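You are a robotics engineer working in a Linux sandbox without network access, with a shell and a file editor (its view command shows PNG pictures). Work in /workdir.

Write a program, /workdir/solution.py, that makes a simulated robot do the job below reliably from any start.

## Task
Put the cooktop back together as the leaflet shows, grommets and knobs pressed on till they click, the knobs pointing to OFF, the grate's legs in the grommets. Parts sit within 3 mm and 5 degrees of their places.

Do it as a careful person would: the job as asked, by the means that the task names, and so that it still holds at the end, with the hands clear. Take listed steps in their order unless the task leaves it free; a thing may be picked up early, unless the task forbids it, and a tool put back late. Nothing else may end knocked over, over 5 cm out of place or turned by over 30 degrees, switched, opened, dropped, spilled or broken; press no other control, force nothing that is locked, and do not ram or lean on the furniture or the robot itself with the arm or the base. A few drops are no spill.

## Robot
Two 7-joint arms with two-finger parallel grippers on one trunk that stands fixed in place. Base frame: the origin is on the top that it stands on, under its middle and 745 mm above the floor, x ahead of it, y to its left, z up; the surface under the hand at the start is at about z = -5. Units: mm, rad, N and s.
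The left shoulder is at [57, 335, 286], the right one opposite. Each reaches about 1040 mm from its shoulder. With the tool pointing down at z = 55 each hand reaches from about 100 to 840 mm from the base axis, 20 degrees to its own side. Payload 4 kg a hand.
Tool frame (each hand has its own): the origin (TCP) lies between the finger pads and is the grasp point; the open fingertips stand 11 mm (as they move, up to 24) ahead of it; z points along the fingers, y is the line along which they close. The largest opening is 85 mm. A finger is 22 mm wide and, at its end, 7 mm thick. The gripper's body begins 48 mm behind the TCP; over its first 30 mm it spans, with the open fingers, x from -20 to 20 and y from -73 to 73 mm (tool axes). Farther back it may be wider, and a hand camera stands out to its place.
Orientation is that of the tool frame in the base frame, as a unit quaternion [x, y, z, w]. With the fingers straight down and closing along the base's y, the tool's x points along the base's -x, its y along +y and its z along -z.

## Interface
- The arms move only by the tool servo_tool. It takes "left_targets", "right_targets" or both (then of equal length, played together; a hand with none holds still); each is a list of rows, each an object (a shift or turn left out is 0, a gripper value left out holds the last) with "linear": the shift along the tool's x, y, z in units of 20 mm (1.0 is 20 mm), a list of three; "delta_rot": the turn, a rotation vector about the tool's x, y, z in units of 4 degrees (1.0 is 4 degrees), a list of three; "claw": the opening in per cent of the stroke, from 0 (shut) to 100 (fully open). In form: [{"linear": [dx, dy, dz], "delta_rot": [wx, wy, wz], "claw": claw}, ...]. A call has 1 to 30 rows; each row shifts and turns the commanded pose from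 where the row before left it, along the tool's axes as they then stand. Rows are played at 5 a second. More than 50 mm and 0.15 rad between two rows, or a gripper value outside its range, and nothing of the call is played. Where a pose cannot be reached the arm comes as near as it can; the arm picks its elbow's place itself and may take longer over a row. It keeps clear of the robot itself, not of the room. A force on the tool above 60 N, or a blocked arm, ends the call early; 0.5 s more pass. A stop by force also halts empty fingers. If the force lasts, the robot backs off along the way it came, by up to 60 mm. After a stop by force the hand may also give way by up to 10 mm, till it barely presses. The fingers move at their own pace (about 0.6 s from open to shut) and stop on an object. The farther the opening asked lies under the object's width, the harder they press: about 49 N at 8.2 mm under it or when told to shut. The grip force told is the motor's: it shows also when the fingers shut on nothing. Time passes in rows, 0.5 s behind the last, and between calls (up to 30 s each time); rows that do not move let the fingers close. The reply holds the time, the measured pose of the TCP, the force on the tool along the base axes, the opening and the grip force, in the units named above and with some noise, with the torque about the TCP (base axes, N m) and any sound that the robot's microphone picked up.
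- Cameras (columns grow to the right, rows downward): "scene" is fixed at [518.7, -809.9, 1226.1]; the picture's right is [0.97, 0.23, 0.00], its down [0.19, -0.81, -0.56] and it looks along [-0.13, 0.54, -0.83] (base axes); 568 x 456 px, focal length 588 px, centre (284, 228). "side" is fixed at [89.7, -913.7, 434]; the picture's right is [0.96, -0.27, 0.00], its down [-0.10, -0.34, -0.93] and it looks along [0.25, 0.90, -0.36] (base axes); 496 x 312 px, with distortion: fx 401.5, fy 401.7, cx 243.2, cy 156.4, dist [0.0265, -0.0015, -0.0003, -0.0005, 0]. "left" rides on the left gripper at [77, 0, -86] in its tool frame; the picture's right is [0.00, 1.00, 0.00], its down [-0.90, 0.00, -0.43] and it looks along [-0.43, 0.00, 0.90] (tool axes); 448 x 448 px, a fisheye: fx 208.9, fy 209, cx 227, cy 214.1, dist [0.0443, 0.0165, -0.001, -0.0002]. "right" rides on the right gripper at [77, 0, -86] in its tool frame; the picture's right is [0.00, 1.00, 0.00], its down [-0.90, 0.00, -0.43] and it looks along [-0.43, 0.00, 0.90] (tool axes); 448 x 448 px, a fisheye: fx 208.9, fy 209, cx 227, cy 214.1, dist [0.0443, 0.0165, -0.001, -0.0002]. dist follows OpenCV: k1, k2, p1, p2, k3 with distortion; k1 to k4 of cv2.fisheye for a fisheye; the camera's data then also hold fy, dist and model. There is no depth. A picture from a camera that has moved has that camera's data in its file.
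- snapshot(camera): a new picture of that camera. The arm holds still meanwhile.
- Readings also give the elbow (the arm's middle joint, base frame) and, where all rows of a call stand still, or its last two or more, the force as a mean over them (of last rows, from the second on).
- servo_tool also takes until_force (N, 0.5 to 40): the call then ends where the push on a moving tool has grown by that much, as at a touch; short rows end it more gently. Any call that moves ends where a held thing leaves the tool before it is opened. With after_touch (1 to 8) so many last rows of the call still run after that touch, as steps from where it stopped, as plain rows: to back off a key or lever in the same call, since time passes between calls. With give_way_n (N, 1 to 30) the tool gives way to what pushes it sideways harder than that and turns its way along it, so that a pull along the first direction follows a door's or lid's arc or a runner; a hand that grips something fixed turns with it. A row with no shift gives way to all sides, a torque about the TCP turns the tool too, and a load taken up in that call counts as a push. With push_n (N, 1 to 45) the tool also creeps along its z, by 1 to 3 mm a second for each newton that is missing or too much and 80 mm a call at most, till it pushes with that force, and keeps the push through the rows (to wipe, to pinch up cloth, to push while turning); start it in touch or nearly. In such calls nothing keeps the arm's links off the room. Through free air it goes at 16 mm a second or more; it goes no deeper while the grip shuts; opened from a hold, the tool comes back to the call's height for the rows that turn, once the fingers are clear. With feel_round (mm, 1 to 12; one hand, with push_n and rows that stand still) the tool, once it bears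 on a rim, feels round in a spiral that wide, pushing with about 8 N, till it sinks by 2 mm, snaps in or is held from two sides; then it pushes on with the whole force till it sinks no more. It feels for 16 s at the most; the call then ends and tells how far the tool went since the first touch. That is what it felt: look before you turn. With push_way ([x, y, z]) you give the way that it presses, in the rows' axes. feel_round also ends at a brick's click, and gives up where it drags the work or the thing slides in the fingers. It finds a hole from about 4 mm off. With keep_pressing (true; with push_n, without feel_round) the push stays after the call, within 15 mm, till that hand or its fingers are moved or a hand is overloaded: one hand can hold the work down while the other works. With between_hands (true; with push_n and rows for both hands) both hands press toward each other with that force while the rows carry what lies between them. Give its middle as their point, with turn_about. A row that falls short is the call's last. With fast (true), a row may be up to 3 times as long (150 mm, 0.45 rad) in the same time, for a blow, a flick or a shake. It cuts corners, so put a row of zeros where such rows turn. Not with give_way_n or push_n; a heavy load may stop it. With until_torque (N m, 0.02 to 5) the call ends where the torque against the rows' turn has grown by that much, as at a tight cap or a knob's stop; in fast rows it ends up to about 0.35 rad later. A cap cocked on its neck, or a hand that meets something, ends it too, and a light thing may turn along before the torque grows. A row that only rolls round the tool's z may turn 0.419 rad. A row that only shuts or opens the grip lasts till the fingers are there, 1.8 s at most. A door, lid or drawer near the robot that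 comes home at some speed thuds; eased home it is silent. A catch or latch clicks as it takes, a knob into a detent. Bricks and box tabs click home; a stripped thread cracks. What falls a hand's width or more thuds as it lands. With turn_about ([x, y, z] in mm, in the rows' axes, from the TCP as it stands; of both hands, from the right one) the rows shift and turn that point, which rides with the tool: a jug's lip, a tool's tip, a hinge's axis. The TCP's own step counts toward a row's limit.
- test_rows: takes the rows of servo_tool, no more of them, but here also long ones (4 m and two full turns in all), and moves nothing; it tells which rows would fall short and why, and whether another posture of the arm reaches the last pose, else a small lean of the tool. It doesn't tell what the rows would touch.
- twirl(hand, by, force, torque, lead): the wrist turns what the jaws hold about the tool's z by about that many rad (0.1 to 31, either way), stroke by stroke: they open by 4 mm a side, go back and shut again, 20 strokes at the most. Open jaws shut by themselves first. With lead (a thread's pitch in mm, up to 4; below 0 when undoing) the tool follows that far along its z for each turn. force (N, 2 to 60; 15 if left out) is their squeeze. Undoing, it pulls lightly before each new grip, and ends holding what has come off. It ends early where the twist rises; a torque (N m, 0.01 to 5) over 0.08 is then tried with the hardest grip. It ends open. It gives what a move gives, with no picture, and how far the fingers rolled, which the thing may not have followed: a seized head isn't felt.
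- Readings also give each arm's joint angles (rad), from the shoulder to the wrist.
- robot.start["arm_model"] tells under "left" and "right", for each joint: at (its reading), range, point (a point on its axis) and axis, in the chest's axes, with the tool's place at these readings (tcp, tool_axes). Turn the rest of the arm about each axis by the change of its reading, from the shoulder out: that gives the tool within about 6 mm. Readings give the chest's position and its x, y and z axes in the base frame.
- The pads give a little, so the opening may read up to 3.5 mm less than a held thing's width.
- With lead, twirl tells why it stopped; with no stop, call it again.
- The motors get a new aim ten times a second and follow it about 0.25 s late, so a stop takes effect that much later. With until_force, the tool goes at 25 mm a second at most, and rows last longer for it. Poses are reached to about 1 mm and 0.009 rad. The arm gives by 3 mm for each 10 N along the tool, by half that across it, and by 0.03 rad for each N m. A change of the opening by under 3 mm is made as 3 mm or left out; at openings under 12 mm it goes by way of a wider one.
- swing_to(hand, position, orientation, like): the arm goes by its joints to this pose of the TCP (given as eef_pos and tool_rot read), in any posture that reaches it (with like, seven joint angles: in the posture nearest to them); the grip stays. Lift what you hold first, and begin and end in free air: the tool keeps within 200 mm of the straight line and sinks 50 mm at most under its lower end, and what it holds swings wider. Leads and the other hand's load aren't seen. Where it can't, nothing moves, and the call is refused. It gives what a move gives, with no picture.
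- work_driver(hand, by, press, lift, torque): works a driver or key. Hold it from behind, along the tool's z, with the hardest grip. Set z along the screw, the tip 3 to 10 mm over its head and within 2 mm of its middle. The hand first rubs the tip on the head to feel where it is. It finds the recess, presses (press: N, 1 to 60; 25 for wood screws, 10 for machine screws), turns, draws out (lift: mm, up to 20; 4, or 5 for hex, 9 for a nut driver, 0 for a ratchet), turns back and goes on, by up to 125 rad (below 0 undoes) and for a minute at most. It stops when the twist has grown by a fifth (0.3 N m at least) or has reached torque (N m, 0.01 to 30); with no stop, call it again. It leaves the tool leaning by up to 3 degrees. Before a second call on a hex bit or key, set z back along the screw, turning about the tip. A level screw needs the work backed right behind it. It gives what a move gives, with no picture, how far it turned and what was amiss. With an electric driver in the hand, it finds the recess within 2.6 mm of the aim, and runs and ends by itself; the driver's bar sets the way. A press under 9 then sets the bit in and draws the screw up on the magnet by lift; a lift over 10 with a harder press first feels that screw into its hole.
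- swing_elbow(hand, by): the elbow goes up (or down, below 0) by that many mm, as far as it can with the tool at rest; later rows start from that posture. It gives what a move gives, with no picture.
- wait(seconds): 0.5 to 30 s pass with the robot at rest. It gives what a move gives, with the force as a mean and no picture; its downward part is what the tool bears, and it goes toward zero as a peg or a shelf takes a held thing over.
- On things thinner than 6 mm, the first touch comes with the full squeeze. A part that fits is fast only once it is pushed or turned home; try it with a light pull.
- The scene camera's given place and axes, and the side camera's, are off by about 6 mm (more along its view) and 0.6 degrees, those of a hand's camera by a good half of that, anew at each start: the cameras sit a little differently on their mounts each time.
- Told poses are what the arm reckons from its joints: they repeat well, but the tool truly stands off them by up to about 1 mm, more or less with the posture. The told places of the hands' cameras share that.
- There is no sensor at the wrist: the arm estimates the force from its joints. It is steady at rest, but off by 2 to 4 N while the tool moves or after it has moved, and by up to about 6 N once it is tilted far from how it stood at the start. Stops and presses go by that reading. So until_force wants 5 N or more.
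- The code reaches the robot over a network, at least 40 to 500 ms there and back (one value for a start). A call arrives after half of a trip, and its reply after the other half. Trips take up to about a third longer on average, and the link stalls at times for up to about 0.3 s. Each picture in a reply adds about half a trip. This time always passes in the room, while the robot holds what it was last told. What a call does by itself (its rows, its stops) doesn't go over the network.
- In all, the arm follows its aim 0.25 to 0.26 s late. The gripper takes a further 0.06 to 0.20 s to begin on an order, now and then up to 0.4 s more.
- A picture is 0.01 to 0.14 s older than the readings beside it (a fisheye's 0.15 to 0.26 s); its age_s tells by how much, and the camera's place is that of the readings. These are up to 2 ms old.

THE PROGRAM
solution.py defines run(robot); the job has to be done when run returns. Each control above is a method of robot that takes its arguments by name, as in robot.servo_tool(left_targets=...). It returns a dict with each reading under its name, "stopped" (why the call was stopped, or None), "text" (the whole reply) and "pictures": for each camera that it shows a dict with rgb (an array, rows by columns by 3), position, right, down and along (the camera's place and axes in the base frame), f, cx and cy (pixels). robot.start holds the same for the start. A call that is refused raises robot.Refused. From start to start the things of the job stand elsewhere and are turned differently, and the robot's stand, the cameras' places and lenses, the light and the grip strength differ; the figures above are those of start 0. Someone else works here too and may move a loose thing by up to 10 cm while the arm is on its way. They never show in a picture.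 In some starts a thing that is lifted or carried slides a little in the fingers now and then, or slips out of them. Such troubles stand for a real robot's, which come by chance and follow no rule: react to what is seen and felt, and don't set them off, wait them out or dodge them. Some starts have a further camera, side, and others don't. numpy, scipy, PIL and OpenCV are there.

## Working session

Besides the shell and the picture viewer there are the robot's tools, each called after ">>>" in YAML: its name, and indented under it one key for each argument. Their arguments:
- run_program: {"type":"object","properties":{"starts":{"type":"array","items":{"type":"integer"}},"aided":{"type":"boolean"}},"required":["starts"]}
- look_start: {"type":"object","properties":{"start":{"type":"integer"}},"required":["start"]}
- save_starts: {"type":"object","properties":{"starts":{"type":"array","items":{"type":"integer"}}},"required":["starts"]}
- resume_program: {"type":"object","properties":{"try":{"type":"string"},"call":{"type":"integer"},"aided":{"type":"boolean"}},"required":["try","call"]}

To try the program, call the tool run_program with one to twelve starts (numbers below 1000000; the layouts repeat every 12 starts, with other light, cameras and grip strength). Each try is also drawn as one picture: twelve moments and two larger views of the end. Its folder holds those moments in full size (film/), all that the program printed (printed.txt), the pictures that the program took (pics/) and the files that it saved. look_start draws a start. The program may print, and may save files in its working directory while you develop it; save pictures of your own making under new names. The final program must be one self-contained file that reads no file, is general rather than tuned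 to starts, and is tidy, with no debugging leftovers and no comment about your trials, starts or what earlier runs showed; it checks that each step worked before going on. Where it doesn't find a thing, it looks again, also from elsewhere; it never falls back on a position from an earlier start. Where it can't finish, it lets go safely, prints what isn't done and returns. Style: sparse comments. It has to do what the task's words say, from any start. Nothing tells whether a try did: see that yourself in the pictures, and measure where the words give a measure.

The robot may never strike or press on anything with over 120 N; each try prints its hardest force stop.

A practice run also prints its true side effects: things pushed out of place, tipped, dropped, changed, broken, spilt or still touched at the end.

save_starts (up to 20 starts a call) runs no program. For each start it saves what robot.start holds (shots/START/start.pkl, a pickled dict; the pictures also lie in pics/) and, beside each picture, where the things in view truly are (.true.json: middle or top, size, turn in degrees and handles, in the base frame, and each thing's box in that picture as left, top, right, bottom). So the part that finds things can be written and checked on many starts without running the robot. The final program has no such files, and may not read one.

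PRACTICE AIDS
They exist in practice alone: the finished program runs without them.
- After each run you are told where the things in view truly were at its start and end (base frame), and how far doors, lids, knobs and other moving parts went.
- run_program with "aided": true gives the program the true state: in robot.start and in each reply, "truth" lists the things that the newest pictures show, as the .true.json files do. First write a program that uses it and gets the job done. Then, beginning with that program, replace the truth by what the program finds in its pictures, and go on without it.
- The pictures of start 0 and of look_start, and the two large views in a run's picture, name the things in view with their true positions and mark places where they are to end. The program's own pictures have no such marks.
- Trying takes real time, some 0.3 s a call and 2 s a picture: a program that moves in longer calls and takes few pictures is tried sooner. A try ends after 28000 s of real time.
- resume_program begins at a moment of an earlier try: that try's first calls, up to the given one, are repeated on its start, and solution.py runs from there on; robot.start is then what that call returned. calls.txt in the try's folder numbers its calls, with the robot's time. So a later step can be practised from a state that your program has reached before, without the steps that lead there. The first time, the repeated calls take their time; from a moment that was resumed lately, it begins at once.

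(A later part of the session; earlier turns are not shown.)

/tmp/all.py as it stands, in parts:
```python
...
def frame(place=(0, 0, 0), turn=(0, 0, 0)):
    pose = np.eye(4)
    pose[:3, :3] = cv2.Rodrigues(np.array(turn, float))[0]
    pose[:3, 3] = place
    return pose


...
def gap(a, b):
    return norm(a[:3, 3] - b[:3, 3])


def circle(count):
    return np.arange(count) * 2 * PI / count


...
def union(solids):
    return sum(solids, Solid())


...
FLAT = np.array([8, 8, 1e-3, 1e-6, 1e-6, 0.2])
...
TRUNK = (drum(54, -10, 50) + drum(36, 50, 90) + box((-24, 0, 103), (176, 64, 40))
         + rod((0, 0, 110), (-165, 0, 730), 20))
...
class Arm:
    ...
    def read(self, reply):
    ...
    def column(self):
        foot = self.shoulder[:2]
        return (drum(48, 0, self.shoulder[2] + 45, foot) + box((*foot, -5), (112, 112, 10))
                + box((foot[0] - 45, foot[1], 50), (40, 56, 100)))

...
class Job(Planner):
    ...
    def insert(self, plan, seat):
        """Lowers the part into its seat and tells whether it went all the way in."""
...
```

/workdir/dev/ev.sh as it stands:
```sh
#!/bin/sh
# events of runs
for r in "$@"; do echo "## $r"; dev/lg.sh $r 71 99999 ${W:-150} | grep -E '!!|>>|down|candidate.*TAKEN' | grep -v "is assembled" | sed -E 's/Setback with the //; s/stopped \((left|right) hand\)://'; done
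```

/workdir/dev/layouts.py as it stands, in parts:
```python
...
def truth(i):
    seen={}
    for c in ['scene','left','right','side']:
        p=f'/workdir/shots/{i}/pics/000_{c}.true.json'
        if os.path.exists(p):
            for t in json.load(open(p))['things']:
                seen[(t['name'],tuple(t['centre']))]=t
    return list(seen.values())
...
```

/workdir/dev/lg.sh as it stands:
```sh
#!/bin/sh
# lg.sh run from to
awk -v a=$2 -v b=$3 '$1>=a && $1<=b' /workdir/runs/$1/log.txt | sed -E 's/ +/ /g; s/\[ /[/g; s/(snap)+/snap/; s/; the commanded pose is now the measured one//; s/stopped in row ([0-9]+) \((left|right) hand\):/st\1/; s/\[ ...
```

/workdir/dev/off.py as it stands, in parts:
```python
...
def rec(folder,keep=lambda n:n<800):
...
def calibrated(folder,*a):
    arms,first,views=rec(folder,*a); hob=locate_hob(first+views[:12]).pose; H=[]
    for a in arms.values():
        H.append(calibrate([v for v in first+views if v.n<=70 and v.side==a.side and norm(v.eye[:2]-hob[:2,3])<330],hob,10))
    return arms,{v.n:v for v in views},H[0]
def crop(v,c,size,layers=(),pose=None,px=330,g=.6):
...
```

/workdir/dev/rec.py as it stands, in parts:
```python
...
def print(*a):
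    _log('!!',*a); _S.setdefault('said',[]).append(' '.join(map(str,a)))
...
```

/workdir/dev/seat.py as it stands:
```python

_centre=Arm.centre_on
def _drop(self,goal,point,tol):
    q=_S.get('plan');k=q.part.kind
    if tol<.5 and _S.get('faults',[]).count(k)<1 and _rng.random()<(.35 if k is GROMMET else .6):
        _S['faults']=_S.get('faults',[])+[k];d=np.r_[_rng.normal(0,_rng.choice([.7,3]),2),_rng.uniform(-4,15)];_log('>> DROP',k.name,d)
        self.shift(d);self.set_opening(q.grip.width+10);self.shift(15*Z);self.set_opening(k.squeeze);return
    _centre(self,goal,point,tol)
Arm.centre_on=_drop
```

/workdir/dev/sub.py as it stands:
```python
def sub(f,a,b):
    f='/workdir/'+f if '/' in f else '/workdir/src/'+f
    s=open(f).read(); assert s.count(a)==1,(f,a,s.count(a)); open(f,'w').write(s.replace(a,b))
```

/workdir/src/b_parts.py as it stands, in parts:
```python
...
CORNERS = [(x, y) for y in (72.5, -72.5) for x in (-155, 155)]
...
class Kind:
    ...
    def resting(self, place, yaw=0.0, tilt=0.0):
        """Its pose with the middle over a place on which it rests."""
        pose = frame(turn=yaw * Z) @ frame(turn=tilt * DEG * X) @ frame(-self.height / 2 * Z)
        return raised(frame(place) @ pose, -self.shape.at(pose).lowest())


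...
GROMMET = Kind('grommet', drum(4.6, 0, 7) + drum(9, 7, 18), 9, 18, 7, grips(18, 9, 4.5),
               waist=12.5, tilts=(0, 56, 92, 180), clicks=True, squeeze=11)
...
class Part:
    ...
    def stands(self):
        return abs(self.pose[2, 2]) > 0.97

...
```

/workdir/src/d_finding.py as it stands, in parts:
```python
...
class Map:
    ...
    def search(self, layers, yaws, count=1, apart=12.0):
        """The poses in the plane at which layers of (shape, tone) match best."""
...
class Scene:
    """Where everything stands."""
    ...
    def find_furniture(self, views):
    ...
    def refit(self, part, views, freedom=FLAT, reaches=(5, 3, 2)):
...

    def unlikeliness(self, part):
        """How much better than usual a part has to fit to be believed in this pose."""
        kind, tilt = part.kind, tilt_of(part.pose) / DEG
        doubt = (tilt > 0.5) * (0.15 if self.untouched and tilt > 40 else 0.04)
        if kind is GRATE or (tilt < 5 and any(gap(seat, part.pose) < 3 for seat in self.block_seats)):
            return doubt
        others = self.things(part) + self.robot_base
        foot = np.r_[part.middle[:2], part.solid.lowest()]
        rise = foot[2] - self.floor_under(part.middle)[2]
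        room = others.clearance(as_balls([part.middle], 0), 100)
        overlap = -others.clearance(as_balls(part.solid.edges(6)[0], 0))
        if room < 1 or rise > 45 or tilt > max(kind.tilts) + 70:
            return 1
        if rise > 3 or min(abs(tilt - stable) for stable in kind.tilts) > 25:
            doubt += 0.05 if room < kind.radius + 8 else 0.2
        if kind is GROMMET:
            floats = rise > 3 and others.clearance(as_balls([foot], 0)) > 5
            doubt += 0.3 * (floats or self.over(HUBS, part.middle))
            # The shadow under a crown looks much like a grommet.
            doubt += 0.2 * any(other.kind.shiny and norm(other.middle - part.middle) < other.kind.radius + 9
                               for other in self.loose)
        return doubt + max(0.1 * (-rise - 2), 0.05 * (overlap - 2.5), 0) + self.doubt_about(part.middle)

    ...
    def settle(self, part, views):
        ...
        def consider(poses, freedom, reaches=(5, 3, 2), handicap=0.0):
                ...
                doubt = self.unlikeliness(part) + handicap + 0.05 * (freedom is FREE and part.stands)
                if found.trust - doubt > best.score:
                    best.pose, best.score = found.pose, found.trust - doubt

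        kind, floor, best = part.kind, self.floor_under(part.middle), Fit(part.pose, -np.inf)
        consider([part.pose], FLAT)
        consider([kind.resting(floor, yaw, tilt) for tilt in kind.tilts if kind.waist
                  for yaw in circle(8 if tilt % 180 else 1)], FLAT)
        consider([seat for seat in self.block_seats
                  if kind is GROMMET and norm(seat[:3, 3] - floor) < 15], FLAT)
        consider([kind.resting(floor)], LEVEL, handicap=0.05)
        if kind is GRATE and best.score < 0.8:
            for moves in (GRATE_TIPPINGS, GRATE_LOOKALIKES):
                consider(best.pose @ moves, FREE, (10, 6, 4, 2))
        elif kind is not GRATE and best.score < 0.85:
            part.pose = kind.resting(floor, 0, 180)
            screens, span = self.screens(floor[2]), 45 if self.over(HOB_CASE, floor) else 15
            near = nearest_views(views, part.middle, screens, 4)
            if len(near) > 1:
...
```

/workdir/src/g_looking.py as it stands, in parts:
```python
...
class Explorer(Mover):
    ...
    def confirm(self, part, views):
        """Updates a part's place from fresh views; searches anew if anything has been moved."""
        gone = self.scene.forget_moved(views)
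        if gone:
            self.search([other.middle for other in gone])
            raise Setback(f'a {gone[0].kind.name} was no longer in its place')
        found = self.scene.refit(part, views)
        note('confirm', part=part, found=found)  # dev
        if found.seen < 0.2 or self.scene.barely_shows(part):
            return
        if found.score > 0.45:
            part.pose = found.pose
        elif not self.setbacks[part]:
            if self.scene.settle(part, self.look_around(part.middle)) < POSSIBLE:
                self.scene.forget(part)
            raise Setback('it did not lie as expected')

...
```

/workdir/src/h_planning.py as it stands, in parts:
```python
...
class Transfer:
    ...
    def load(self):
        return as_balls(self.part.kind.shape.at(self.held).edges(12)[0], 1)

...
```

```bash
cd /workdir && python - <<'EOF'
import os,sys
sys.path.insert(0,'dev')
from layouts import truth
for i in sorted(map(int,os.listdir('shots'))):
    T=[(t['name'],t['centre'],t['tilt']) for t in truth(i) if t['tilt']>3 and t['name']!='leaflet']
    if T or i%12==5: print(i,i%12,T)
EOF
cd dev; python - <<'EOF'
from off import *
arms,V,hob=calibrated('033_start101',lambda n:n<150)
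for n,v in V.items():
    print(n,[(t['centre'],t['tilt']) for t in v.truth if t['name']=='grate grommet' and abs(t['centre'][0]-285)<30 and t['centre'][1]>250],end='; ')
c=np.array([285,281,5.])
ns=sorted(V,key=lambda n:norm(V[n].eye-c))[:8];print(ns)
cv2.imwrite('/workdir/view/a.png',np.vstack([np.hstack([crop(V[n],c,110,px=250) for n in ns[k:k+4]]) for k in (0,4)])[...,::-1])
EOF
```

```text
5 5 [('grate grommet', [285.0, 281.0, 3.0], 94)]
17 5 [('grate grommet', [285.0, 281.0, 9.0], 94)]
29 5 [('grate grommet', [285.0, 281.0, 5.0], 94)]
2009 5 [('grate grommet', [285.0, 281.0, 1.0], 94)]
2021 5 [('grate grommet', [285.0, 281.0, 7.0], 94)]
2033 5 [('grate grommet', [285.0, 281.0, 6.0], 94)]
2045 5 [('grate grommet', [285.0, 281.0, 8.0], 94)]
2057 5 [('grate grommet', [285.0, 281.0, -1.0], 94)]
2069 5 [('grate grommet', [285.0, 281.0, 1.0], 94)]
500009 5 [('grate grommet', [285.0, 281.0, -1.0], 94)]
3 [([285.0, 281.0, 5.0], 94)]; 6 [([285.0, 281.0, 5.0], 94)]; 11 [([285.0, 281.0, 5.0], 94)]; 14 [([285.0, 281.0, 5.0], 94)]; 17 [([285.0, 281.0, 5.0], 94)]; 20 [([285.0, 281.0, 5.0], 94)]; 23 [([285.0, 281.0, 5.0], 94)]; 27 [([285.0, 281.0, 5.0], 94)]; 32 [([285.0, 281.0, 5.0], 94)]; 36 [([285.0, 281.0, 5.0], 94)]; 39 [([285.0, 281.0, 5.0], 94)]; 42 [([285.0, 281.0, 5.0], 94)]; 46 [([285.0, 281.0, 5.0], 94)]; 49 [([285.0, 281.0, 5.0], 94)]; 52 [([285.0, 281.0, 5.0], 94)]; 55 [([285.0, 281.0, 5.0], 94)]; 61 [([285.0, 281.0, 5.0], 94)]; 64 [([285.0, 281.0, 5.0], 94)]; 67 [([285.0, 281.0, 5.0], 94)]; 70 [([285.0, 281.0, 5.0], 94)]; 78 [([285.0, 281.0, 5.0], 94)]; 81 [([285.0, 281.0, 5.0], 94)]; 88 [([285.0, 281.0, 5.0], 94)]; 91 [([285.0, 281.0, 5.0], 94)]; 98 [([285.0, 281.0, 5.0], 94)]; 109 [([285.0, 281.0, 5.0], 94)]; 112 [([285.0, 281.0, 5.0], 94)]; 120 [([285.0, 281.0,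 5.0], 94)]; 123 [([285.0, 281.0, 5.0], 94)]; 132 [([285.0, 281.0, 5.0], 94)]; 142 [([285.0, 281.0, 5.0], 94)]; 145 [([285.0, 281.0, 5.0], 94)]; [145, 81, 142, 91, 88, 98, 78, 112]
```

View /workdir/view/a.png

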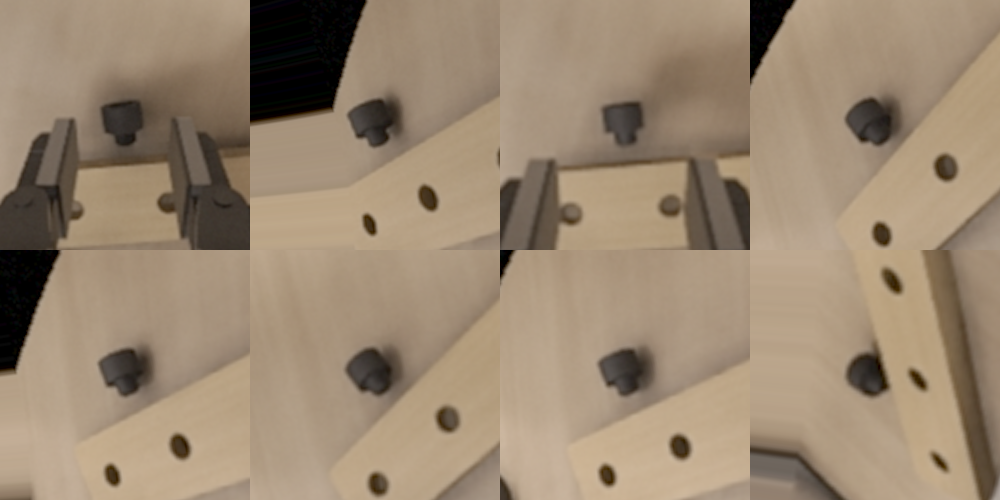

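```bash
cd /workdir && cat > dev/confstats.py <<'EOF'
import glob,re,numpy as np
R={}
for f in sorted(glob.glob('/workdir/runs/0[23]*/log.txt')):
    kind=None;k=0
    for l in open(f):
        m=re.search(r'===== ([a-z ]+) \[',l)
        if m: kind=m[1].split()[-1];k=0
        m=re.search(r'confirm fit ([\d.]+)/([\d.]+).*true\[(.*?)\] tilt (\d+)/(\d+)',l)
        if m:
            e=np.linalg.norm([float(x) for x in m[3].split()]);ok=abs(int(m[4])-int(m[5]))<14
            if float(m[2])>.2 and e<12: R.setdefault((kind,ok,k),[]).append((float(m[1]),f.split('/')[-2],l.split()[0],m[4],m[5]))
            k+=1
for key in sorted(R):
    s=[r[0] for r in R[key]];print(key,len(s),np.percentile(s,[0,2,5,10,25,50,100]).round(2), sorted(R[key])[-8:] if not key[1] else '')
EOF
python dev/confstats.py; grep -h "candidate grommet \[ *28[2-7]\.[0-9]* *28[0-4]" runs/0[123]*/log.txt | awk '$1<90' | sed -E 's/ +/ /g' | grep TAKEN
```

```text
('cap', False, 0) 16 [0.37 0.42 0.5  0.55 0.6  0.64 0.8 ] [(0.65, '027_start89', '910', '0', '174'), (0.66, '020_start39', '382', '0', '173'), (0.66, '027_start88', '1638', '0', '173'), (0.67, '027_start91', '698', '0', '173'), (0.7, '027_start88', '3428', '0', '172'), (0.71, '027_start95', '1242', '0', '169'), (0.73, '027_start88', '1778', '0', '172'), (0.8, '027_start88', '3078', '0', '171')]
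('cap', False, 1) 14 [0.4  0.41 0.41 0.43 0.44 0.47 0.69] [(0.47, '027_start89', '913', '0', '174'), (0.47, '027_start95', '1245', '0', '169'), (0.48, '027_start88', '3431', '0', '172'), (0.5, '027_start91', '701', '0', '173'), (0.51, '027_start88', '1781', '0', '172'), (0.54, '027_start89', '656', '0', '172'), (0.56, '027_start88', '1177', '0', '173'), (0.69, '027_start88', '3081', '0', '171')]
('cap', True, 0) 146 [0.77 0.85 0.89 0.92 0.95 0.97 0.99] 
('cap', True, 1) 138 [0.72 0.74 0.76 0.79 0.84 0.9  0.98] 
('crown', False, 0) 3 [0.6  0.6  0.61 0.62 0.64 0.69 0.77] [(0.6, '027_start95', '651', '0', '178'), (0.69, '027_start88', '722', '26', '153'), (0.77, '027_start92', '659', '30', '149')]
('crown', True, 0) 147 [0.46 0.59 0.69 0.75 0.81 0.86 0.98] 
('crown', True, 1) 138 [0.37 0.58 0.65 0.68 0.72 0.78 0.91] 
('grate', True, 0) 70 [0.73 0.75 0.79 0.85 0.87 0.89 0.94] 
('grate', True, 1) 69 [0.67 0.7  0.76 0.8  0.83 0.85 0.91] 
('grommet', False, 0) 18 [0.53 0.54 0.56 0.58 0.61 0.74 0.98] [(0.86, '023_start56', '173', '0', '29'), (0.88, '026_start85', '184', '0', '86'), (0.89, '020_start43', '141', '0', '177'), (0.91, '027_start92', '119', '0', '179'), (0.91, '027_start94', '123', '0', '179'), (0.92, '027_start91', '116', '0', '180'), (0.95, '026_start86', '120', '0', '39'), (0.98, '027_start90', '306', '135', '180')]
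('grommet', False, 1) 17 [0.46 0.47 0.48 0.48 0.56 0.66 0.95] [(0.69, '025_start76', '928', '83', '0'), (0.71, '020_start43', '144', '0', '177'), (0.75, '027_start92', '122', '0', '179'), (0.76, '027_start94', '126', '0', '179'), (0.77, '027_start91', '119', '0', '180'), (0.82, '023_start56', '176', '0', '29'), (0.83, '026_start86', '123', '0', '39'), (0.95, '027_start90', '309', '135', '180')]
('grommet', True, 0) 365 [0.42 0.59 0.76 0.86 0.91 0.94 1.1 ] 
('grommet', True, 1) 341 [0.38 0.61 0.68 0.79 0.89 0.93 0.99] 
('knob', True, 0) 149 [0.67 0.74 0.85 0.9  0.93 0.94 0.98] 
('knob', True, 1) 150 [0.64 0.77 0.81 0.83 0.88 0.91 0.97] 
('ring', True, 0) 160 [0.44 0.53 0.55 0.59 0.84 0.88 0.97] 
('ring', True, 1) 156 [0.4  0.42 0.46 0.57 0.7  0.77 0.96] 
 68 116 candidate grommet [283.4 280.7 3.9] tilt 92 0.86 TAKEN
 68 126 candidate grommet [284.1 280.8 2.4] tilt 90 0.86 TAKEN
 68 126 candidate grommet [284.2 281.2 3.5] tilt 91 0.88 TAKEN
 73 126 candidate grommet [284.3 281.4 2.2] tilt 92 0.79 TAKEN
 72 125 candidate grommet [284.6 280.7 -0.4] tilt 94 0.79 TAKEN
 73 126 candidate grommet [284.1 281.1 6.6] tilt 92 0.78 TAKEN
 73 144 candidate grommet [283.9 281.4 7.7] tilt 95 0.76 TAKEN
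 74 153 candidate grommet [283.5 282.6 5.1] tilt 0 0.82 TAKEN
```

```bash
cd /workdir/dev && cat > t15.py <<'EOF'
from off import *
def one(r):
    try: N=int([l for l in open(f'/workdir/runs/{r}/log.txt') if ' explored ' in l][0].split()[0])
    except: return []
    arms,V,hob=calibrated(r,lambda n:n<=N);V=list(V.values());T={tuple(t['centre']):t for v in V for t in v.truth if t['name']=='grate grommet'}
    sc=Scene(TRUNK+union(a.column() for a in arms.values()));sc.hob=hob;sc.find_furniture(V);out=[]
    for t in T.values():
        fl=np.r_[t['centre'][:2],sc.level]
        out.append([t['tilt']]+[max(sc.refit(Part(GROMMET,GROMMET.resting(fl,y,tilt)),V).trust for y in circle(8 if tilt%180 else 1)) for tilt in GROMMET.tilts])
    return out
if __name__=='__main__':
    from multiprocessing import Pool
    R=[f.split('/')[-1] for f in sorted(glob.glob('/workdir/runs/02[2-6]*')+glob.glob('/workdir/runs/033*'))]
    A=np.array(sum(Pool(2).map(one,R,1),[]))
    print(A[A[:,0]>20]);B=A[A[:,0]<20];print(len(B));print(np.percentile(B[:,2:]-B[:,1:2],[0,50,90,95,99,100],axis=0))
EOF
time python t15.py
```

```text
multiprocessing.pool.RemoteTraceback: 
"""
Traceback (most recent call last):
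  File "/workdir/dev/t15.py", line 5, in one
    arms,V,hob=calibrated(r,lambda n:n<=N);V=list(V.values());T={tuple(t['centre']):t for v in V for t in v.truth if t['name']=='grate grommet'}
               ~~~~~~~~~~^^^^^^^^^^^^^^^^^
  File "/workdir/dev/off.py", line 28, in calibrated
    arms,first,views=rec(folder,*a); hob=locate_hob(first+views[:12]).pose; H=[]
                     ~~~^^^^^^^^^^^
  File "/workdir/dev/off.py", line 13, in rec
    start,log=pickle.load(open(f'/workdir/runs/{folder}/rec.pkl','rb'))
                          ~~~~^^^^^^^^^^^^^^^^^^^^^^^^^^^^^^^^^^^^^^^^
FileNotFoundError: [Errno 2] No such file or directory: '/workdir/runs/024_start66/rec.pkl'
"""

The above exception was the direct cause of the following exception:

Traceback (most recent call last):
  File "/workdir/dev/t15.py", line 14, in <module>
    A=np.array(sum(Pool(2).map(one,R,1),[]))
                   ~~~~~~~~~~~^^^^^^^^^
FileNotFoundError: [Errno 2] No such file or directory: '/workdir/runs/024_start66/rec.pkl'

real	3m5.433s
user	5m49.524s
sys	0m7.652s
```

```bash
cd /workdir/dev && sed -i "s#glob.glob('/workdir/runs/033\*'))\]#glob.glob('/workdir/runs/033*')) if glob.glob(f+'/rec.pkl')]#" t15.py && time python t15.py 2>&1 | tail -20
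```

```text
[[94.    0.76  0.76  0.94  0.7 ]
 [94.    0.7   0.76  0.9   0.78]
 [94.    0.76  0.79  0.92  0.74]
 [94.    0.82  0.77  0.9   0.69]]
168
[[-0.26 -0.31 -0.4 ]
 [-0.16 -0.21 -0.27]
 [-0.09 -0.13 -0.17]
 [-0.06 -0.11 -0.1 ]
 [ 0.01 -0.02  0.06]
 [ 0.05  0.08  0.08]]
real	3m3.125s
user	5m49.213s
sys	0m7.346s
```

```bash
cd /workdir && cat > /tmp/e3.py <<'EOF'
import sys; sys.path.insert(0,'/workdir/dev')
from sub import sub
sub('d_finding.py','(0.15 if self.untouched and tilt > 40 else 0.04)','(0.04 + 0.11 * self.untouched * tilt / 180)')
sub('d_finding.py','any(gap(seat, part.pose) < 3 for seat in self.block_seats)):','any(gap(seat, part.pose) < 3 for seat in self.holes(kind))):')
sub('d_finding.py','''        consider([seat for seat in self.block_seats
                  if kind is GROMMET and norm(seat[:3, 3] - floor) < 15], FLAT)
''','''        consider([seat for seat in self.holes(kind) if norm(seat[:3, 3] - floor) < 15], FLAT)
''')
sub('d_finding.py','''    def unlikeliness(self, part):''','''    def holes(self, kind):
        """The poses in which a grommet may stand with its stem in a hole."""
        if kind is not GROMMET:
            return []
        return self.block_seats + [self.hob @ frame((*at, -6)) for at in CORNERS]

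    def unlikeliness(self, part):''')
sub('g_looking.py','''        if found.score > 0.45:
''','''        # From one side, a grommet that lies can look nearly like one that stands.
        if found.score > (0.75 if part.kind is GROMMET and not self.setbacks[part] else 0.45):
''')
EOF
python /tmp/e3.py && ./build.sh dev dev/seat.py && cd dev && time python case_test.py > /tmp/cases_after4.txt 2>&1; tail -3 /tmp/cases_after3.txt; tail -3 /tmp/cases_after4.txt; cat case_test.py
```

```text
1867 solution.py
12/233 drip ring t0 -> t0 e0.9 s0.81 f0.00 2s | 12/409 small cap t0 -> t0 e0.6 s0.89 f0.00 1s | 12/522 knob t0 -> t0 e1.1 s0.94 f0.00 3s | 13/314 small crown t27 -> t29 e0.4 s0.80 f0.45 39s | 13/510 knob t128 -> t128 e1.0 s0.89 f0.36 12s | 14/118 grommet t90 -> t92 e0.6 s0.89 f0.00 0s | 14/272 grommet t56 -> t52 e1.0 s0.90 f0.00 0s | 14/332 grommet t90 -> t94 e0.5 s0.88 f0.00 0s | 14/577 grate t0 -> t0 e0.5 s0.90 f0.00 1s | 15/117 grommet t0 -> t163 e3.9 s0.68 f0.37 19s | 15/145 grommet t90 -> t91 e0.5 s0.90 f0.23 3s | 15/447 large crown t34 -> t35 e1.1 s0.72 f0.36 42s | 15/476 large crown t90 -> t90 e0.8 s0.73 f0.41 57s | 16/111 grommet t0 -> t0 e0.3 s0.95 f0.00 1s | 16/138 grommet t0 -> t0 e0.7 s0.94 f0.00 1s | 16/276 drip ring t0 -> t0 e0.5 s0.88 f0.00 0s | 16/362 large crown t35 NONE s0.59 f0.34 51s | 19/82 grommet t90 -> t85 e2.0 s0.91 f0.24 2s | 19/171 grommet t90 -> t94 e1.7 s0.91 f0.00 1s | 19/244 grommet t90 -> t92 e1.0 s0.90 f0.00 0s | 19/277 grommet t90 -> t89 e0.7 s0.88 f0.00 1s | 19/352 drip ring t0 -> t0 e0.6 s0.90 f0.00 0s | 19/380 drip ring t8 -> t6 e0.4 s0.71 f0.29 7s | 19/656 knob t0 -> t0 e1.1 s0.89 f0.00 3s | 20/86 grommet t0 -> t0 e0.8 s0.87 f0.00 1s | 20/147 grommet t0 -> t0 e1.3 s0.94 f0.00 1s | 20/274 drip ring t0 -> t0 e0.3 s0.79 f0.26 7s | 20/378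 small crown t58 -> t60 e1.0 s0.68 f0.30 51s | 22/243 drip ring t9 NONE s0.58 f0.08 2s | 22/355 large cap t180 -> t180 e1.5 s0.93 f0.00 1s | 22/569 knob t0 -> t0 e0.6 s0.92 f0.00 2s | 22/570 knob t0 -> t0 e0.6 s0.92 f0.00 2s | 24/423 grate t0 -> t0 e1.3 s0.89 f0.00 1s | 25/210 grommet t56 -> t54 e0.9 s0.90 f0.00 1s | - | 28/304 large crown t0 -> t0 e0.5 s0.81 f0.00 4s | 29/199 grommet t56 -> t53 e2.2 s0.88 f0.00 1s | 29/354 large crown t0 -> t0 e2.3 s0.83 f0.00 4s | 29/527 grate t8 -> t8 e1.7 s0.69 f0.17 4s | 30/178 grommet t90 -> t89 e0.5 s0.91 f0.00 1s | 31/151 grommet t0 -> t0 e1.0 s0.95 f0.00 1s | 31/422 grate t0 -> t0 e0.6 s0.91 f0.00 1s | 31/501 knob t0 -> t0 e59.9 s0.00 f0.90 2s | 32/385 small cap t0 -> t0 e1.7 s0.94 f0.00 1s | 34/242 drip ring t0 -> t0 e1.1 s0.95 f0.00 0s | 34/397 small cap t0 -> t0 e1.2 s0.95 f0.00 1s | 34/531 knob t0 -> t0 e0.9 s0.91 f0.00 2s | 29/185 grommet t56 -> t53 e1.5 s0.89 f0.00 1s | 29/222 grommet t56 -> t53 e1.3 s0.90 f0.00 1s | 29/300 drip ring t10 NONE s0.00 f0.24 8s | 29/686 knob t0 -> t0 e1.6 s0.94 f0.00 2s | 30/116 grommet t0 -> t0 e0.6 s0.92 f0.00 1s | 30/354 large cap t0 -> t0 e1.3 s0.91 f0.00 1s | 36/95 grommet t0 -> t0 e1.5 s0.96 f0.00 1s | 36/358 drip ring t0 -> t0 e0.9 s0.88 f0.00 0s | 39/80 grommet t90 -> t92 e1.3 s0.86 f0.00 1s | 39/215 grommet t56 -> t52 e1.8 s0.89 f0.00 1s | 39/390 large cap t0 -> t0 e0.9 s0.90 f0.00 1s | 42/418 grate t0 -> t0 e0.5 s0.89 f0.00 1s | 42/488 knob t0 -> t0 e0.8 s0.87 f0.00 4s | 42/555 knob t0 -> t0 e0.7 s0.95 f0.00 2s | 43/158 grommet t94 -> t93 e0.3 s0.89 f0.00 1s | 43/218 grommet t94 -> t96 e0.9 s0.89 f0.00 1s | 43/312 grommet t56 -> t52 e1.4 s0.91 f0.00 1s | 43/309 large crown t0 -> t0 e4.1 s0.85 f0.00 4s | 43/506 knob t0 -> t0 e1.0 s0.83 f0.00 7s | 50/120 grommet t90 -> t92 e0.8 s0.84 f0.71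 4s | 50/259 grommet t56 -> t53 e1.1 s0.92 f0.00 1s | 50/485 grate t0 -> t0 e1.2 s0.90 f0.00 1s | 53/187 grommet t56 -> t53 e0.7 s0.92 f0.00 1s | 53/494 knob t0 -> t0 e0.7 s0.93 f0.00 2s | 54/442 knob t0 -> t0 e0.4 s0.91 f0.00 3s | 55/421 knob t0 -> t0 e60.2 s0.00 f0.92 2s | 56/253 grommet t56 -> t53 e0.5 s0.91 f0.00 1s | 56/286 grommet t90 -> t180 e60.0 s0.00 f0.82 1s | 56/347 grommet t90 NONE s0.00 f0.37 20s | 56/822 grommet t90 -> t38 e5.0 s0.75 f0.38 17s | 58/342 small crown t0 -> t0 e0.9 s0.89 f0.00 2s | 58/511 knob t0 -> t0 e0.5 s0.94 f0.00 4s | 58/577 knob t0 -> t0 e0.3 s0.94 f0.00 2s | 64/301 small crown t41 -> t44 e1.1 s0.65 f0.35 60s | 65/179 grommet t56 -> t53 e1.1 s0.91 f0.00 1s | 65/254 grommet t90 -> t90 e0.1 s0.91 f0.00 1s | 65/575 knob t0 -> t0 e0.9 s0.94 f0.00 3s
    raise self._value
KeyError: 'score'
from cases import *
import off
def one(key):
    c=load()[key];K=[k for k in NAMES.values() if k.name==c['kind']][0];vs=[unpack(p) for p in c['views']]
    mid=np.mean([v.eye for v in vs],0);hob=c['hob']
    sc=Scene(TRUNK+union(drum(56,-10,300,(57,y)) for y in(335,-335)));sc.hob=hob;sc.untouched=False;sc.mounted=[Part(k,hob@frame(p)) for k,p in STEPS[:c['done']]]
    T=[t for t in c['truth'] if t['name'] in NAMES and not any(p.kind is NAMES[t['name']] and norm(p.middle-t['centre'])<5 for p in sc.mounted)]
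    if not any(NAMES[t['name']] is K for t in T): return '-'
    t=min([t for t in T if NAMES[t['name']] is K],key=lambda t:norm(mid[:2]-t['centre'][:2]))
    for u in T:
        if u is not t: k=NAMES[u['name']];sc.loose.append(Part(k,k.resting((*u['centre'][:2],sc.level),u['yaw']*DEG)))
    for k in (sc.missing()-Counter([K])).elements(): sc.loose.append(Part(k,frame((3000,0,0))))
    cand=[];where=[];off.note=lambda w,**k: where.append((float(k['score']),k['part'].middle)) or cand.append((k['score'],norm(k['part'].middle-t['centre'])));t0=time.time()
    sc.find_near(vs,np.r_[mid[:2],sc.level])
    p=sc.loose[-1] if not sc.missing() else None
    if p and len(sys.argv)>1: cv2.imwrite(f'/workdir/view/case{key[1]}.png',np.hstack([crop(v,p.middle,K.radius*4.5,K.looks(p.pose),p.pose) for v in vs])[...,::-1])
    if len(sys.argv)>1: print([(round(s,2),np.round(apply(inv(hob),m)).tolist()) for s,m in where if s>.5])
    false=max([s for s,d in cand if d>20],default=0)
    return f"{key[0][9:]}/{key[1]} {K.name} t{t['tilt']} "+(f"-> t{tilt_of(p.pose)/DEG:.0f} e{norm(p.middle-t['centre']):.1f}" if p else 'NONE')+f" s{max([s for s,d in cand if d<20],default=0):.2f} f{false:.2f} {time.time()-t0:.0f}s"
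if __name__=='__main__':
    from multiprocessing import Pool
    keys=[k for k in load() if not sys.argv[1:] or str(k[1]) in sys.argv[1:] or k[0][:3] in sys.argv[1:]]
    print(' | '.join(Pool(2).map(one,keys,1)))
real	5m0.715s
user	9m0.500s
sys	0m1.804s
```

```bash
cd /workdir/dev && sed -i "s/off.note=lambda w,\*\*k: where/off.note=lambda w,**k: w!='candidate' or where/" case_test.py && (python case_test.py > /tmp/cases_after4.txt 2>&1 &)
```

```text
(no output)
```

>>> run_program:
  starts: [88,89,91,92,95,101]
  aided: true

```text
start 88: the program ran to its end; ended at 1231 s after 818 calls; force stops 0; side effects: none; picture: runs/034_start88/film.png
truly, at the start (base frame, mm): cooktop middle [344.0, 133.0, 21.0], turned -100.0 degrees; drip ring middle [137.0, -165.0, 2.0], turned -92.0 degrees; large burner crown middle [257.0, -231.0, 5.0], turned 122.0 degrees; large burner cap middle [114.0, 45.0, -1.0], turned 35.0 degrees; drip ring middle [477.0, -300.0, 2.0], turned 42.0 degrees; small burner crown middle [572.0, -161.0, 5.0], turned 165.0 degrees; small burner cap middle [280.0, -105.0, -1.0], turned 54.0 degrees; pan grate middle [537.0, 625.0, 15.0], turned -148.0 degrees; gas knob middle [134.0, 183.0, 6.0], turned -37.0 degrees; gas knob middle [266.0, 428.0, 6.0], turned 127.0 degrees; grate grommet middle [499.0, 355.0, 1.0], turned 58.0 degrees; grate grommet middle [312.0, 541.0, 1.0], turned -41.0 degrees; grate grommet middle [607.0, 417.0, 1.0], turned -142.0 degrees; grate grommet middle [395.0, 352.0, 1.0], turned 97.0 degrees; grommet block middle [470.0, 400.0, -1.0], turned -95.0 degrees; leaflet middle [640.0, 139.0, 125.0], turned -95.0 degrees
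truly, at the end (base frame, mm): cooktop middle [344.0, 133.0, 21.0], turned -100.0 degrees; drip ring middle [385.0, 213.0, 38.0], turned -28.0 degrees; large burner crown middle [384.0, 212.0, 49.0], turned 172.0 degrees; large burner cap middle [383.0, 212.0, 63.0], turned 71.0 degrees; drip ring middle [353.0, 45.0, 38.0], turned -16.0 degrees; small burner crown middle [353.0, 45.0, 49.0], turned 84.0 degrees; small burner cap middle [353.0, 45.0, 63.0], turned 74.0 degrees; pan grate middle [368.0, 128.0, 62.0], turned -100.0 degrees; gas knob middle [273.0, 233.0, 52.0], turned -100.0 degrees; gas knob middle [242.0, 65.0, 52.0], turned -100.0 degrees; grate grommet middle [412.0, -37.0, 40.0], turned -33.0 degrees; grate grommet middle [468.0, 268.0, 40.0], turned -96.0 degrees; grate grommet middle [325.0, 294.0, 40.0], turned 164.0 degrees; grate grommet middle [269.0, -11.0, 40.0], turned -48.0 degrees
ALL SEATED
9 setbacks; The cooktop is assembled. cpu 165 real 1313

start 89: the program ran to its end; ended at 1601 s after 915 calls; force stops 0; side effects: none; picture: runs/034_start89/film.png
truly, at the start (base frame, mm): cooktop middle [311.0, 10.0, 28.0], turned -94.0 degrees; drip ring middle [203.0, -406.0, 9.0], turned -105.0 degrees; large burner crown middle [106.0, -122.0, 12.0], turned 72.0 degrees; large burner cap middle [184.0, -280.0, 6.0], turned 114.0 degrees; drip ring middle [397.0, -292.0, 9.0], turned 95.0 degrees; small burner crown middle [390.0, -414.0, 12.0], turned 92.0 degrees; small burner cap middle [528.0, -304.0, 6.0], turned -1.0 degrees; pan grate middle [385.0, 476.0, 21.0], turned -35.0 degrees; gas knob middle [86.0, 25.0, 12.0], turned 35.0 degrees; gas knob middle [166.0, 210.0, 12.0], turned -95.0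 degrees; grate grommet middle [474.0, 226.0, 8.0], turned 180.0 degrees; grate grommet middle [99.0, 174.0, 8.0], turned 22.0 degrees; grate grommet middle [285.0, 281.0, 8.0], turned 21.0 degrees; grate grommet middle [470.0, 93.0, 8.0], turned -95.0 degrees; leaflet middle [598.0, -44.0, 132.0], turned -92.0 degrees; grommet block middle [335.0, 258.0, 5.0], turned -70.0 degrees
truly, at the end (base frame, mm): cooktop middle [311.0, 10.0, 28.0], turned -94.0 degrees; drip ring middle [330.0, -77.0, 45.0], turned -3.0 degrees; large burner crown middle [341.0, 93.0, 56.0], turned 99.0 degrees; large burner cap middle [340.0, 94.0, 70.0], turned 172.0 degrees; drip ring middle [342.0, 94.0, 45.0], turned 153.0 degrees; small burner crown middle [330.0, -77.0, 56.0], turned 153.0 degrees; small burner cap middle [329.0, -76.0, 70.0], turned 69.0 degrees; pan grate middle [335.0, 7.0, 69.0], turned -94.0 degrees; gas knob middle [217.0, -69.0, 58.0], turned -94.0 degrees; gas knob middle [228.0, 100.0, 58.0], turned -94.0 degrees; grate grommet middle [398.0, -151.0, 46.0], turned -102.0 degrees; grate grommet middle [253.0, -142.0, 46.0], turned -116.0 degrees; grate grommet middle [273.0, 168.0, 46.0], turned 33.0 degrees
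[('grommet', [273.0, 168.0, 46.0], 0)]
8 setbacks; The cooktop is assembled. cpu 119 real 1587

start 91: the program ran to its end; ended at 1417 s after 752 calls; force stops 0; side effects: none; picture: runs/034_start91/film.png
truly, at the start (base frame, mm): cooktop middle [343.0, 169.0, 27.0], turned -96.0 degrees; drip ring middle [207.0, -182.0, 8.0], turned 36.0 degrees; large burner crown middle [300.0, -64.0, 11.0], turned 92.0 degrees; large burner cap middle [39.0, 130.0, 5.0], turned -119.0 degrees; drip ring middle [364.0, -239.0, 8.0], turned -17.0 degrees; small burner crown middle [395.0, -80.0, 11.0], turned 149.0 degrees; small burner cap middle [514.0, -148.0, 5.0], turned 153.0 degrees; pan grate middle [575.0, 552.0, 21.0], turned 177.0 degrees; gas knob middle [163.0, 113.0, 12.0], turned 96.0 degrees; gas knob middle [194.0, 358.0, 12.0], turned 24.0 degrees; grate grommet middle [259.0, 521.0, 7.0], turned 17.0 degrees; grate grommet middle [251.0, 601.0, 7.0], turned -135.0 degrees; grate grommet middle [508.0, 433.0, 7.0], turned 83.0 degrees; grate grommet middle [494.0, 215.0, 7.0], turned 22.0 degrees; leaflet middle [625.0, 124.0, 131.0], turned -100.0 degrees; grommet block middle [473.0, 394.0, 5.0], turned -96.0 degrees
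truly, at the end (base frame, mm): cooktop middle [343.0, 169.0, 27.0], turned -96.0 degrees; drip ring middle [377.0, 251.0, 44.0], turned 87.0 degrees; large burner crown middle [377.0, 251.0, 55.0], turned 139.0 degrees; large burner cap middle [377.0, 251.0, 69.0], turned -111.0 degrees; drip ring middle [359.0, 81.0, 44.0], turned 7.0 degrees; small burner crown middle [358.0, 81.0, 55.0], turned -136.0 degrees; small burner cap middle [358.0, 81.0, 69.0], turned 160.0 degrees; pan grate middle [368.0, 166.0, 68.0], turned 84.0 degrees; gas knob middle [265.0, 263.0, 58.0], turned -96.0 degrees; gas knob middle [246.0, 94.0, 58.0], turned -96.0 degrees; grate grommet middle [457.0, 312.0, 45.0], turned -29.0 degrees; grate grommet middle [423.0, 4.0, 45.0], turned 122.0 degrees; grate grommet middle [279.0, 20.0, 45.0], turned -67.0 degrees; grate grommet middle [313.0, 328.0, 45.0], turned -58.0 degrees
ALL SEATED
7 setbacks; The cooktop is assembled. cpu 123 real 1417

start 92: the program ran to its end; ended at 1137 s after 744 calls; force stops 0; side effects: none; picture: runs/034_start92/film.png
truly, at the start (base frame, mm): cooktop middle [337.0, -38.0, 25.0], turned -79.0 degrees; drip ring middle [220.0, -395.0, 6.0], turned 28.0 degrees; large burner crown middle [358.0, -383.0, 9.0], turned 6.0 degrees; large burner cap middle [157.0, -158.0, 3.0], turned 133.0 degrees; drip ring middle [516.0, -442.0, 6.0], turned 10.0 degrees; small burner crown middle [422.0, -296.0, 9.0], turned 14.0 degrees; small burner cap middle [507.0, -278.0, 3.0], turned -36.0 degrees; pan grate middle [397.0, 437.0, 19.0], turned -174.0 degrees; gas knob middle [126.0, -66.0, 10.0], turned 170.0 degrees; gas knob middle [185.0, 206.0, 10.0], turned -116.0 degrees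; grate grommet middle [262.0, 233.0, 5.0], turned -85.0 degrees; grate grommet middle [148.0, 289.0, 5.0], turned -97.0 degrees; grate grommet middle [457.0, 255.0, 11.0], turned -100.0 degrees; grate grommet middle [427.0, 194.0, 5.0], turned 96.0 degrees; leaflet middle [588.0, 7.0, 129.0], turned -84.0 degrees; grommet block middle [435.0, 259.0, 3.0], turned -100.0 degrees
truly, at the end (base frame, mm): cooktop middle [337.0, -38.0, 25.0], turned -79.0 degrees; drip ring middle [346.0, 51.0, 42.0], turned 86.0 degrees; large burner crown middle [345.0, 50.0, 53.0], turned 61.0 degrees; large burner cap middle [346.0, 49.0, 67.0], turned 89.0 degrees; drip ring middle [379.0, -117.0, 42.0], turned 67.0 degrees; small burner crown middle [378.0, -116.0, 53.0], turned 56.0 degrees; small burner cap middle [377.0, -116.0, 67.0], turned 7.0 degrees; pan grate middle [361.0, -33.0, 66.0], turned 101.0 degrees; gas knob middle [267.0, -138.0, 56.0], turned -79.0 degrees; gas knob middle [234.0, 28.0, 56.0], turned -79.0 degrees; grate grommet middle [403.0, 133.0, 43.0], turned -58.0 degrees; grate grommet middle [260.0, 105.0, 43.0], turned -26.0 degrees; grate grommet middle [463.0, -171.0, 43.0], turned -123.0 degrees; grate grommet middle [320.0, -199.0, 43.0], turned 166.0 degrees
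ALL SEATED
6 setbacks; The cooktop is assembled. cpu 108 real 1187

start 95: the program ran to its end; ended at 1575 s after 846 calls; force stops 1, the hardest at 60 N; side effects: none; picture: runs/034_start95/film.png
truly, at the start (base frame, mm): cooktop middle [352.0, 74.0, 20.0], turned -87.0 degrees; drip ring middle [225.0, -341.0, 1.0], turned -88.0 degrees; large burner crown middle [113.0, -209.0, 4.0], turned 8.0 degrees; large burner cap middle [175.0, -74.0, -2.0], turned -160.0 degrees; drip ring middle [393.0, -268.0, 1.0], turned -130.0 degrees; small burner crown middle [536.0, -213.0, 4.0], turned -171.0 degrees; small burner cap middle [600.0, -241.0, -2.0], turned 89.0 degrees; pan grate middle [445.0, 524.0, 14.0], turned -70.0 degrees; gas knob middle [125.0, 101.0, 5.0], turned -10.0 degrees; gas knob middle [130.0, 40.0, 5.0], turned -51.0 degrees; grate grommet middle [60.0, 200.0, 0.0], turned -118.0 degrees; grate grommet middle [241.0, 290.0, 0.0], turned -180.0 degrees; grate grommet middle [222.0, 363.0, 0.0], turned -22.0 degrees; grate grommet middle [614.0, 351.0, 0.0], turned 119.0 degrees; grommet block middle [430.0, 302.0, -2.0], turned -86.0 degrees; leaflet middle [596.0, 59.0, 124.0], turned -86.0 degrees
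truly, at the end (base frame, mm): cooktop middle [352.0, 74.0, 20.0], turned -87.0 degrees; drip ring middle [381.0, -9.0, 37.0], turned 4.0 degrees; large burner crown middle [372.0, 160.0, 48.0], turned 81.0 degrees; large burner cap middle [371.0, 160.0, 62.0], turned -171.0 degrees; drip ring middle [372.0, 161.0, 37.0], turned -36.0 degrees; small burner crown middle [382.0, -10.0, 48.0], turned -63.0 degrees; small burner cap middle [381.0, -11.0, 62.0], turned 132.0 degrees; pan grate middle [377.0, 74.0, 61.0], turned -87.0 degrees; gas knob middle [269.0, -16.0, 51.0], turned -87.0 degrees; gas knob middle [259.0, 154.0, 51.0], turned -87.0 degrees; grate grommet middle [313.0, -84.0, 38.0], turned -55.0 degrees; grate grommet middle [458.0, -76.0, 38.0], turned -106.0 degrees; grate grommet middle [296.0, 226.0, 38.0], turned -53.0 degrees; grate grommet middle [441.0, 234.0, 38.0], turned 115.0 degrees
ALL SEATED
9 setbacks; The cooktop is assembled. cpu 83 real 1586

start 101: the program ran to its end; ended at 2478 s after 1217 calls; force stops 0; side effects: none; picture: runs/034_start101/film.png
truly, at the start (base frame, mm): cooktop middle [311.0, 10.0, 25.0], turned -94.0 degrees; drip ring middle [203.0, -406.0, 6.0], turned -105.0 degrees; large burner crown middle [106.0, -122.0, 9.0], turned 72.0 degrees; large burner cap middle [184.0, -280.0, 3.0], turned 114.0 degrees; drip ring middle [397.0, -292.0, 6.0], turned 95.0 degrees; small burner crown middle [391.0, -414.0, 9.0], turned 92.0 degrees; small burner cap middle [528.0, -304.0, 3.0], turned -1.0 degrees; pan grate middle [385.0, 476.0, 18.0], turned -35.0 degrees; gas knob middle [86.0, 26.0, 9.0], turned 35.0 degrees; gas knob middle [166.0, 210.0, 9.0], turned -95.0 degrees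; grate grommet middle [474.0, 226.0, 5.0], turned 180.0 degrees; grate grommet middle [99.0, 174.0, 5.0], turned 22.0 degrees; grate grommet middle [285.0, 281.0, 5.0], turned 21.0 degrees; grate grommet middle [470.0, 93.0, 5.0], turned -95.0 degrees; grommet block middle [335.0, 259.0, 2.0], turned -70.0 degrees; leaflet middle [598.0, -44.0, 128.0], turned -92.0 degrees
truly, at the end (base frame, mm): cooktop middle [311.0, 10.0, 25.0], turned -94.0 degrees; drip ring middle [330.0, -75.0, 42.0], turned 11.0 degrees; large burner crown middle [341.0, 93.0, 53.0], turned 101.0 degrees; large burner cap middle [342.0, 93.0, 67.0], turned 140.0 degrees; drip ring middle [341.0, 95.0, 42.0], turned 152.0 degrees; small burner crown middle [330.0, -76.0, 53.0], turned 147.0 degrees; small burner cap middle [330.0, -75.0, 67.0], turned -38.0 degrees; pan grate middle [336.0, 9.0, 65.0], turned -94.0 degrees; gas knob middle [217.0, -69.0, 55.0], turned -94.0 degrees; gas knob middle [228.0, 101.0, 55.0], turned -93.0 degrees; grate grommet middle [418.0, 158.0, 43.0], turned -164.0 degrees; grate grommet middle [398.0, -151.0, 43.0], turned -43.0 degrees; grate grommet middle [253.0, -142.0, 43.0], turned 11.0 degrees; grate grommet middle [273.0, 168.0, 43.0], turned -129.0 degrees
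ALL SEATED
13 setbacks; The cooktop is assembled. cpu 487 real 2549
```

```bash
cd /workdir; python - <<'EOF'
import re
a,b=[open(f'/tmp/cases_after{i}.txt').read().strip().split(' | ') for i in (3,4)]
for x,y in zip(a,b):
    f=lambda s:re.sub(r' s[\d.-]+ f.*','',s)
    if f(x)!=f(y): print(x,'=>',y)
EOF
cd dev; python - <<'EOF'
from off import *
s,log=pickle.load(open('/workdir/runs/034_start89/rec.pkl','rb'))
print({(tuple(t['centre']),t['tilt']) for l in log[-6:] for t in l[3] if t['name']=='grate grommet'})
EOF
cd ..; W=120 dev/ev.sh 034_start101 034_start95 | awk '$1>76 || $1=="##"'
```

```text
12/233 drip ring t0 -> t0 e0.9 s0.81 f0.00 2s => 12/233 drip ring t0 -> t0 e99.6 s0.00 f0.00 0s
56/286 grommet t90 -> t180 e60.0 s0.00 f0.82 1s => 56/286 grommet t90 -> t0 e55.4 s0.00 f0.89 1s
{((398.0, -151.0, 46.0), 0), ((273.0, 168.0, 46.0), 0), ((418.0, 158.0, 46.0), 0), ((253.0, -142.0, 46.0), 0)}
## 034_start101
 84 204 >> servo_tool None st4 the held thing left the tool
 92 215 >> DROP grommet [3.3 3.4 7.3]
 115 249 candidate grommet [416.2 156.9 48. ] tilt 37 0.82 TAKEN
 115 249 !! grommet: it slipped out of the fingers.
 170 347 candidate grommet [454.2 144.2 4.4] tilt 50 0.73 TAKEN
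 171 377 !! grommet: a grommet was no longer in its place.
 222 485 !! grommet: it did not click.
 257 544 !! grommet: it did not click.
 287 598 !! grommet: it did not click.
 317 651 !! grommet: it did not click.
 333 682 down w 14.9 g 21.5 F[-0.9 -0.1 0.4] true[-0.2 2. -5.6] tilt 84/0
 351 715 candidate grommet [300.2 -207.6 4.8] tilt 92 0.88 TAKEN
 402 827 !! grommet: it did not lie as expected.
 417 856 !! grommet: the hand did not get down to it.
 427 873 >> servo_tool None st3 the held thing left the tool
 472 978 down w 13.5 g 12.9 F[0.3 0.5 0.3] snap st19 true[-0.2 0.1 1.2] tilt 54/56
 489 1010 candidate grommet [260.2 -251.6 4. ] tilt 53 0.89 TAKEN
 544 1114 >> DROP drip ring [-5.9 3.2 5. ]
 567 1150 !! drip ring: it slipped out of the fingers.
 644 1280 >> DROP large crown [-3.7 0.4 2.8]
 764 1618 candidate large crown [347.2 88. 69.6] tilt 154 0.67 TAKEN
 764 1618 !! large crown: it slipped out of the fingers.
 782 1690 down w 54.0 g 42.0 F[0.8 -1.4 2.5] stopped in row 18 (right hand) true[11.9 -0.3 4.2] tilt 145/35
 797 1718 candidate large crown [538.1 -444.8 8.7] tilt 180 0.72 TAKEN
 816 1768 down w 54.0 g 41.5 F[0.3 -0.6 2. ] true[0.4 -0.1 -0.1] tilt 90/90
 833 1797 candidate large crown [471.6 -476.9 8.7] tilt 0 0.89 TAKEN
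 944 1992 >> DROP small cap [-0. 1.8 7.2]
 967 2028 !! small cap: it slipped out of the fingers.
1019 2120 >> DROP grate [-0.1 -0.3 12.1]
1042 2154 candidate grate [334.3 9. 65.7] tilt 0 0.72 TAKEN
1042 2154 !! grate: it slipped out of the fingers.
1098 2252 >> DROP knob [-1.4 1.9 -0.7]
1121 2288 candidate knob [227.9 100.8 56.5] tilt 0 0.87 TAKEN
1121 2288 !! knob: it slipped out of the fingers.
1164 2372 down w 34.3 g 41.6 F[1.4 0.1 1.4] snap stopped in row 19 (right hand) true[0.4 0.1 1.1] tilt 0/0 yaw -0.9
1179 2399 candidate knob [260.2 -290.5 9.2] tilt 0 0.94 TAKEN
## 034_start95
 160 348 >> servo_tool None st11 the force on the tool passed its limit at 60 N (the readings are from after the stop)
 230 498 >> DROP drip ring [0.7 1.3 6.1]
 253 536 !! drip ring: it slipped out of the fingers.
 332 671 >> DROP large crown [-1. 0.2 -3.9]
 355 708 !! large crown: it slipped out of the fingers.
 388 774 down w 52.5 g 38.9 F[0.9 -1.6 1.9] st9 true[3. 0.2 8.2] tilt 0/0
 416 822 !! large crown: it did not go into its seat.
 491 951 >> DROP large cap [1.5 -0.4 11.6]
 515 990 !! large cap: it slipped out of the fingers.
 552 1055 >> servo_tool None st5 the held thing left the tool
 570 1080 candidate small cap [596.1 -237.1 -1.6] tilt 0 0.95 TAKEN
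 570 1080 !! small cap: it slipped out of the fingers.
 591 1116 >> DROP small cap [-0.4 0.4 10.3]
 614 1154 !! small cap: it slipped out of the fingers.
 657 1232 >> swing_to None  the held thing left the tool
 672 1256 candidate grate [429.7 430.1 13.9] tilt 0 0.83 TAKEN
 672 1256 !! grate: the left arm stopped on its way:  the held thing left the tool.
 692 1296 >> DROP grate [-3.1 1.5 4.6]
 715 1332 candidate grate [377.7 75.5 61.1] tilt 0 0.65 TAKEN
 715 1332 !! grate: it slipped out of the fingers.
 760 1416 >> DROP knob [-0.3 -0.8 -2.5]
 784 1454 candidate knob [259.5 154.2 51.8] tilt 0 0.87 TAKEN
 784 1454 !! knob: it slipped out of the fingers.
```

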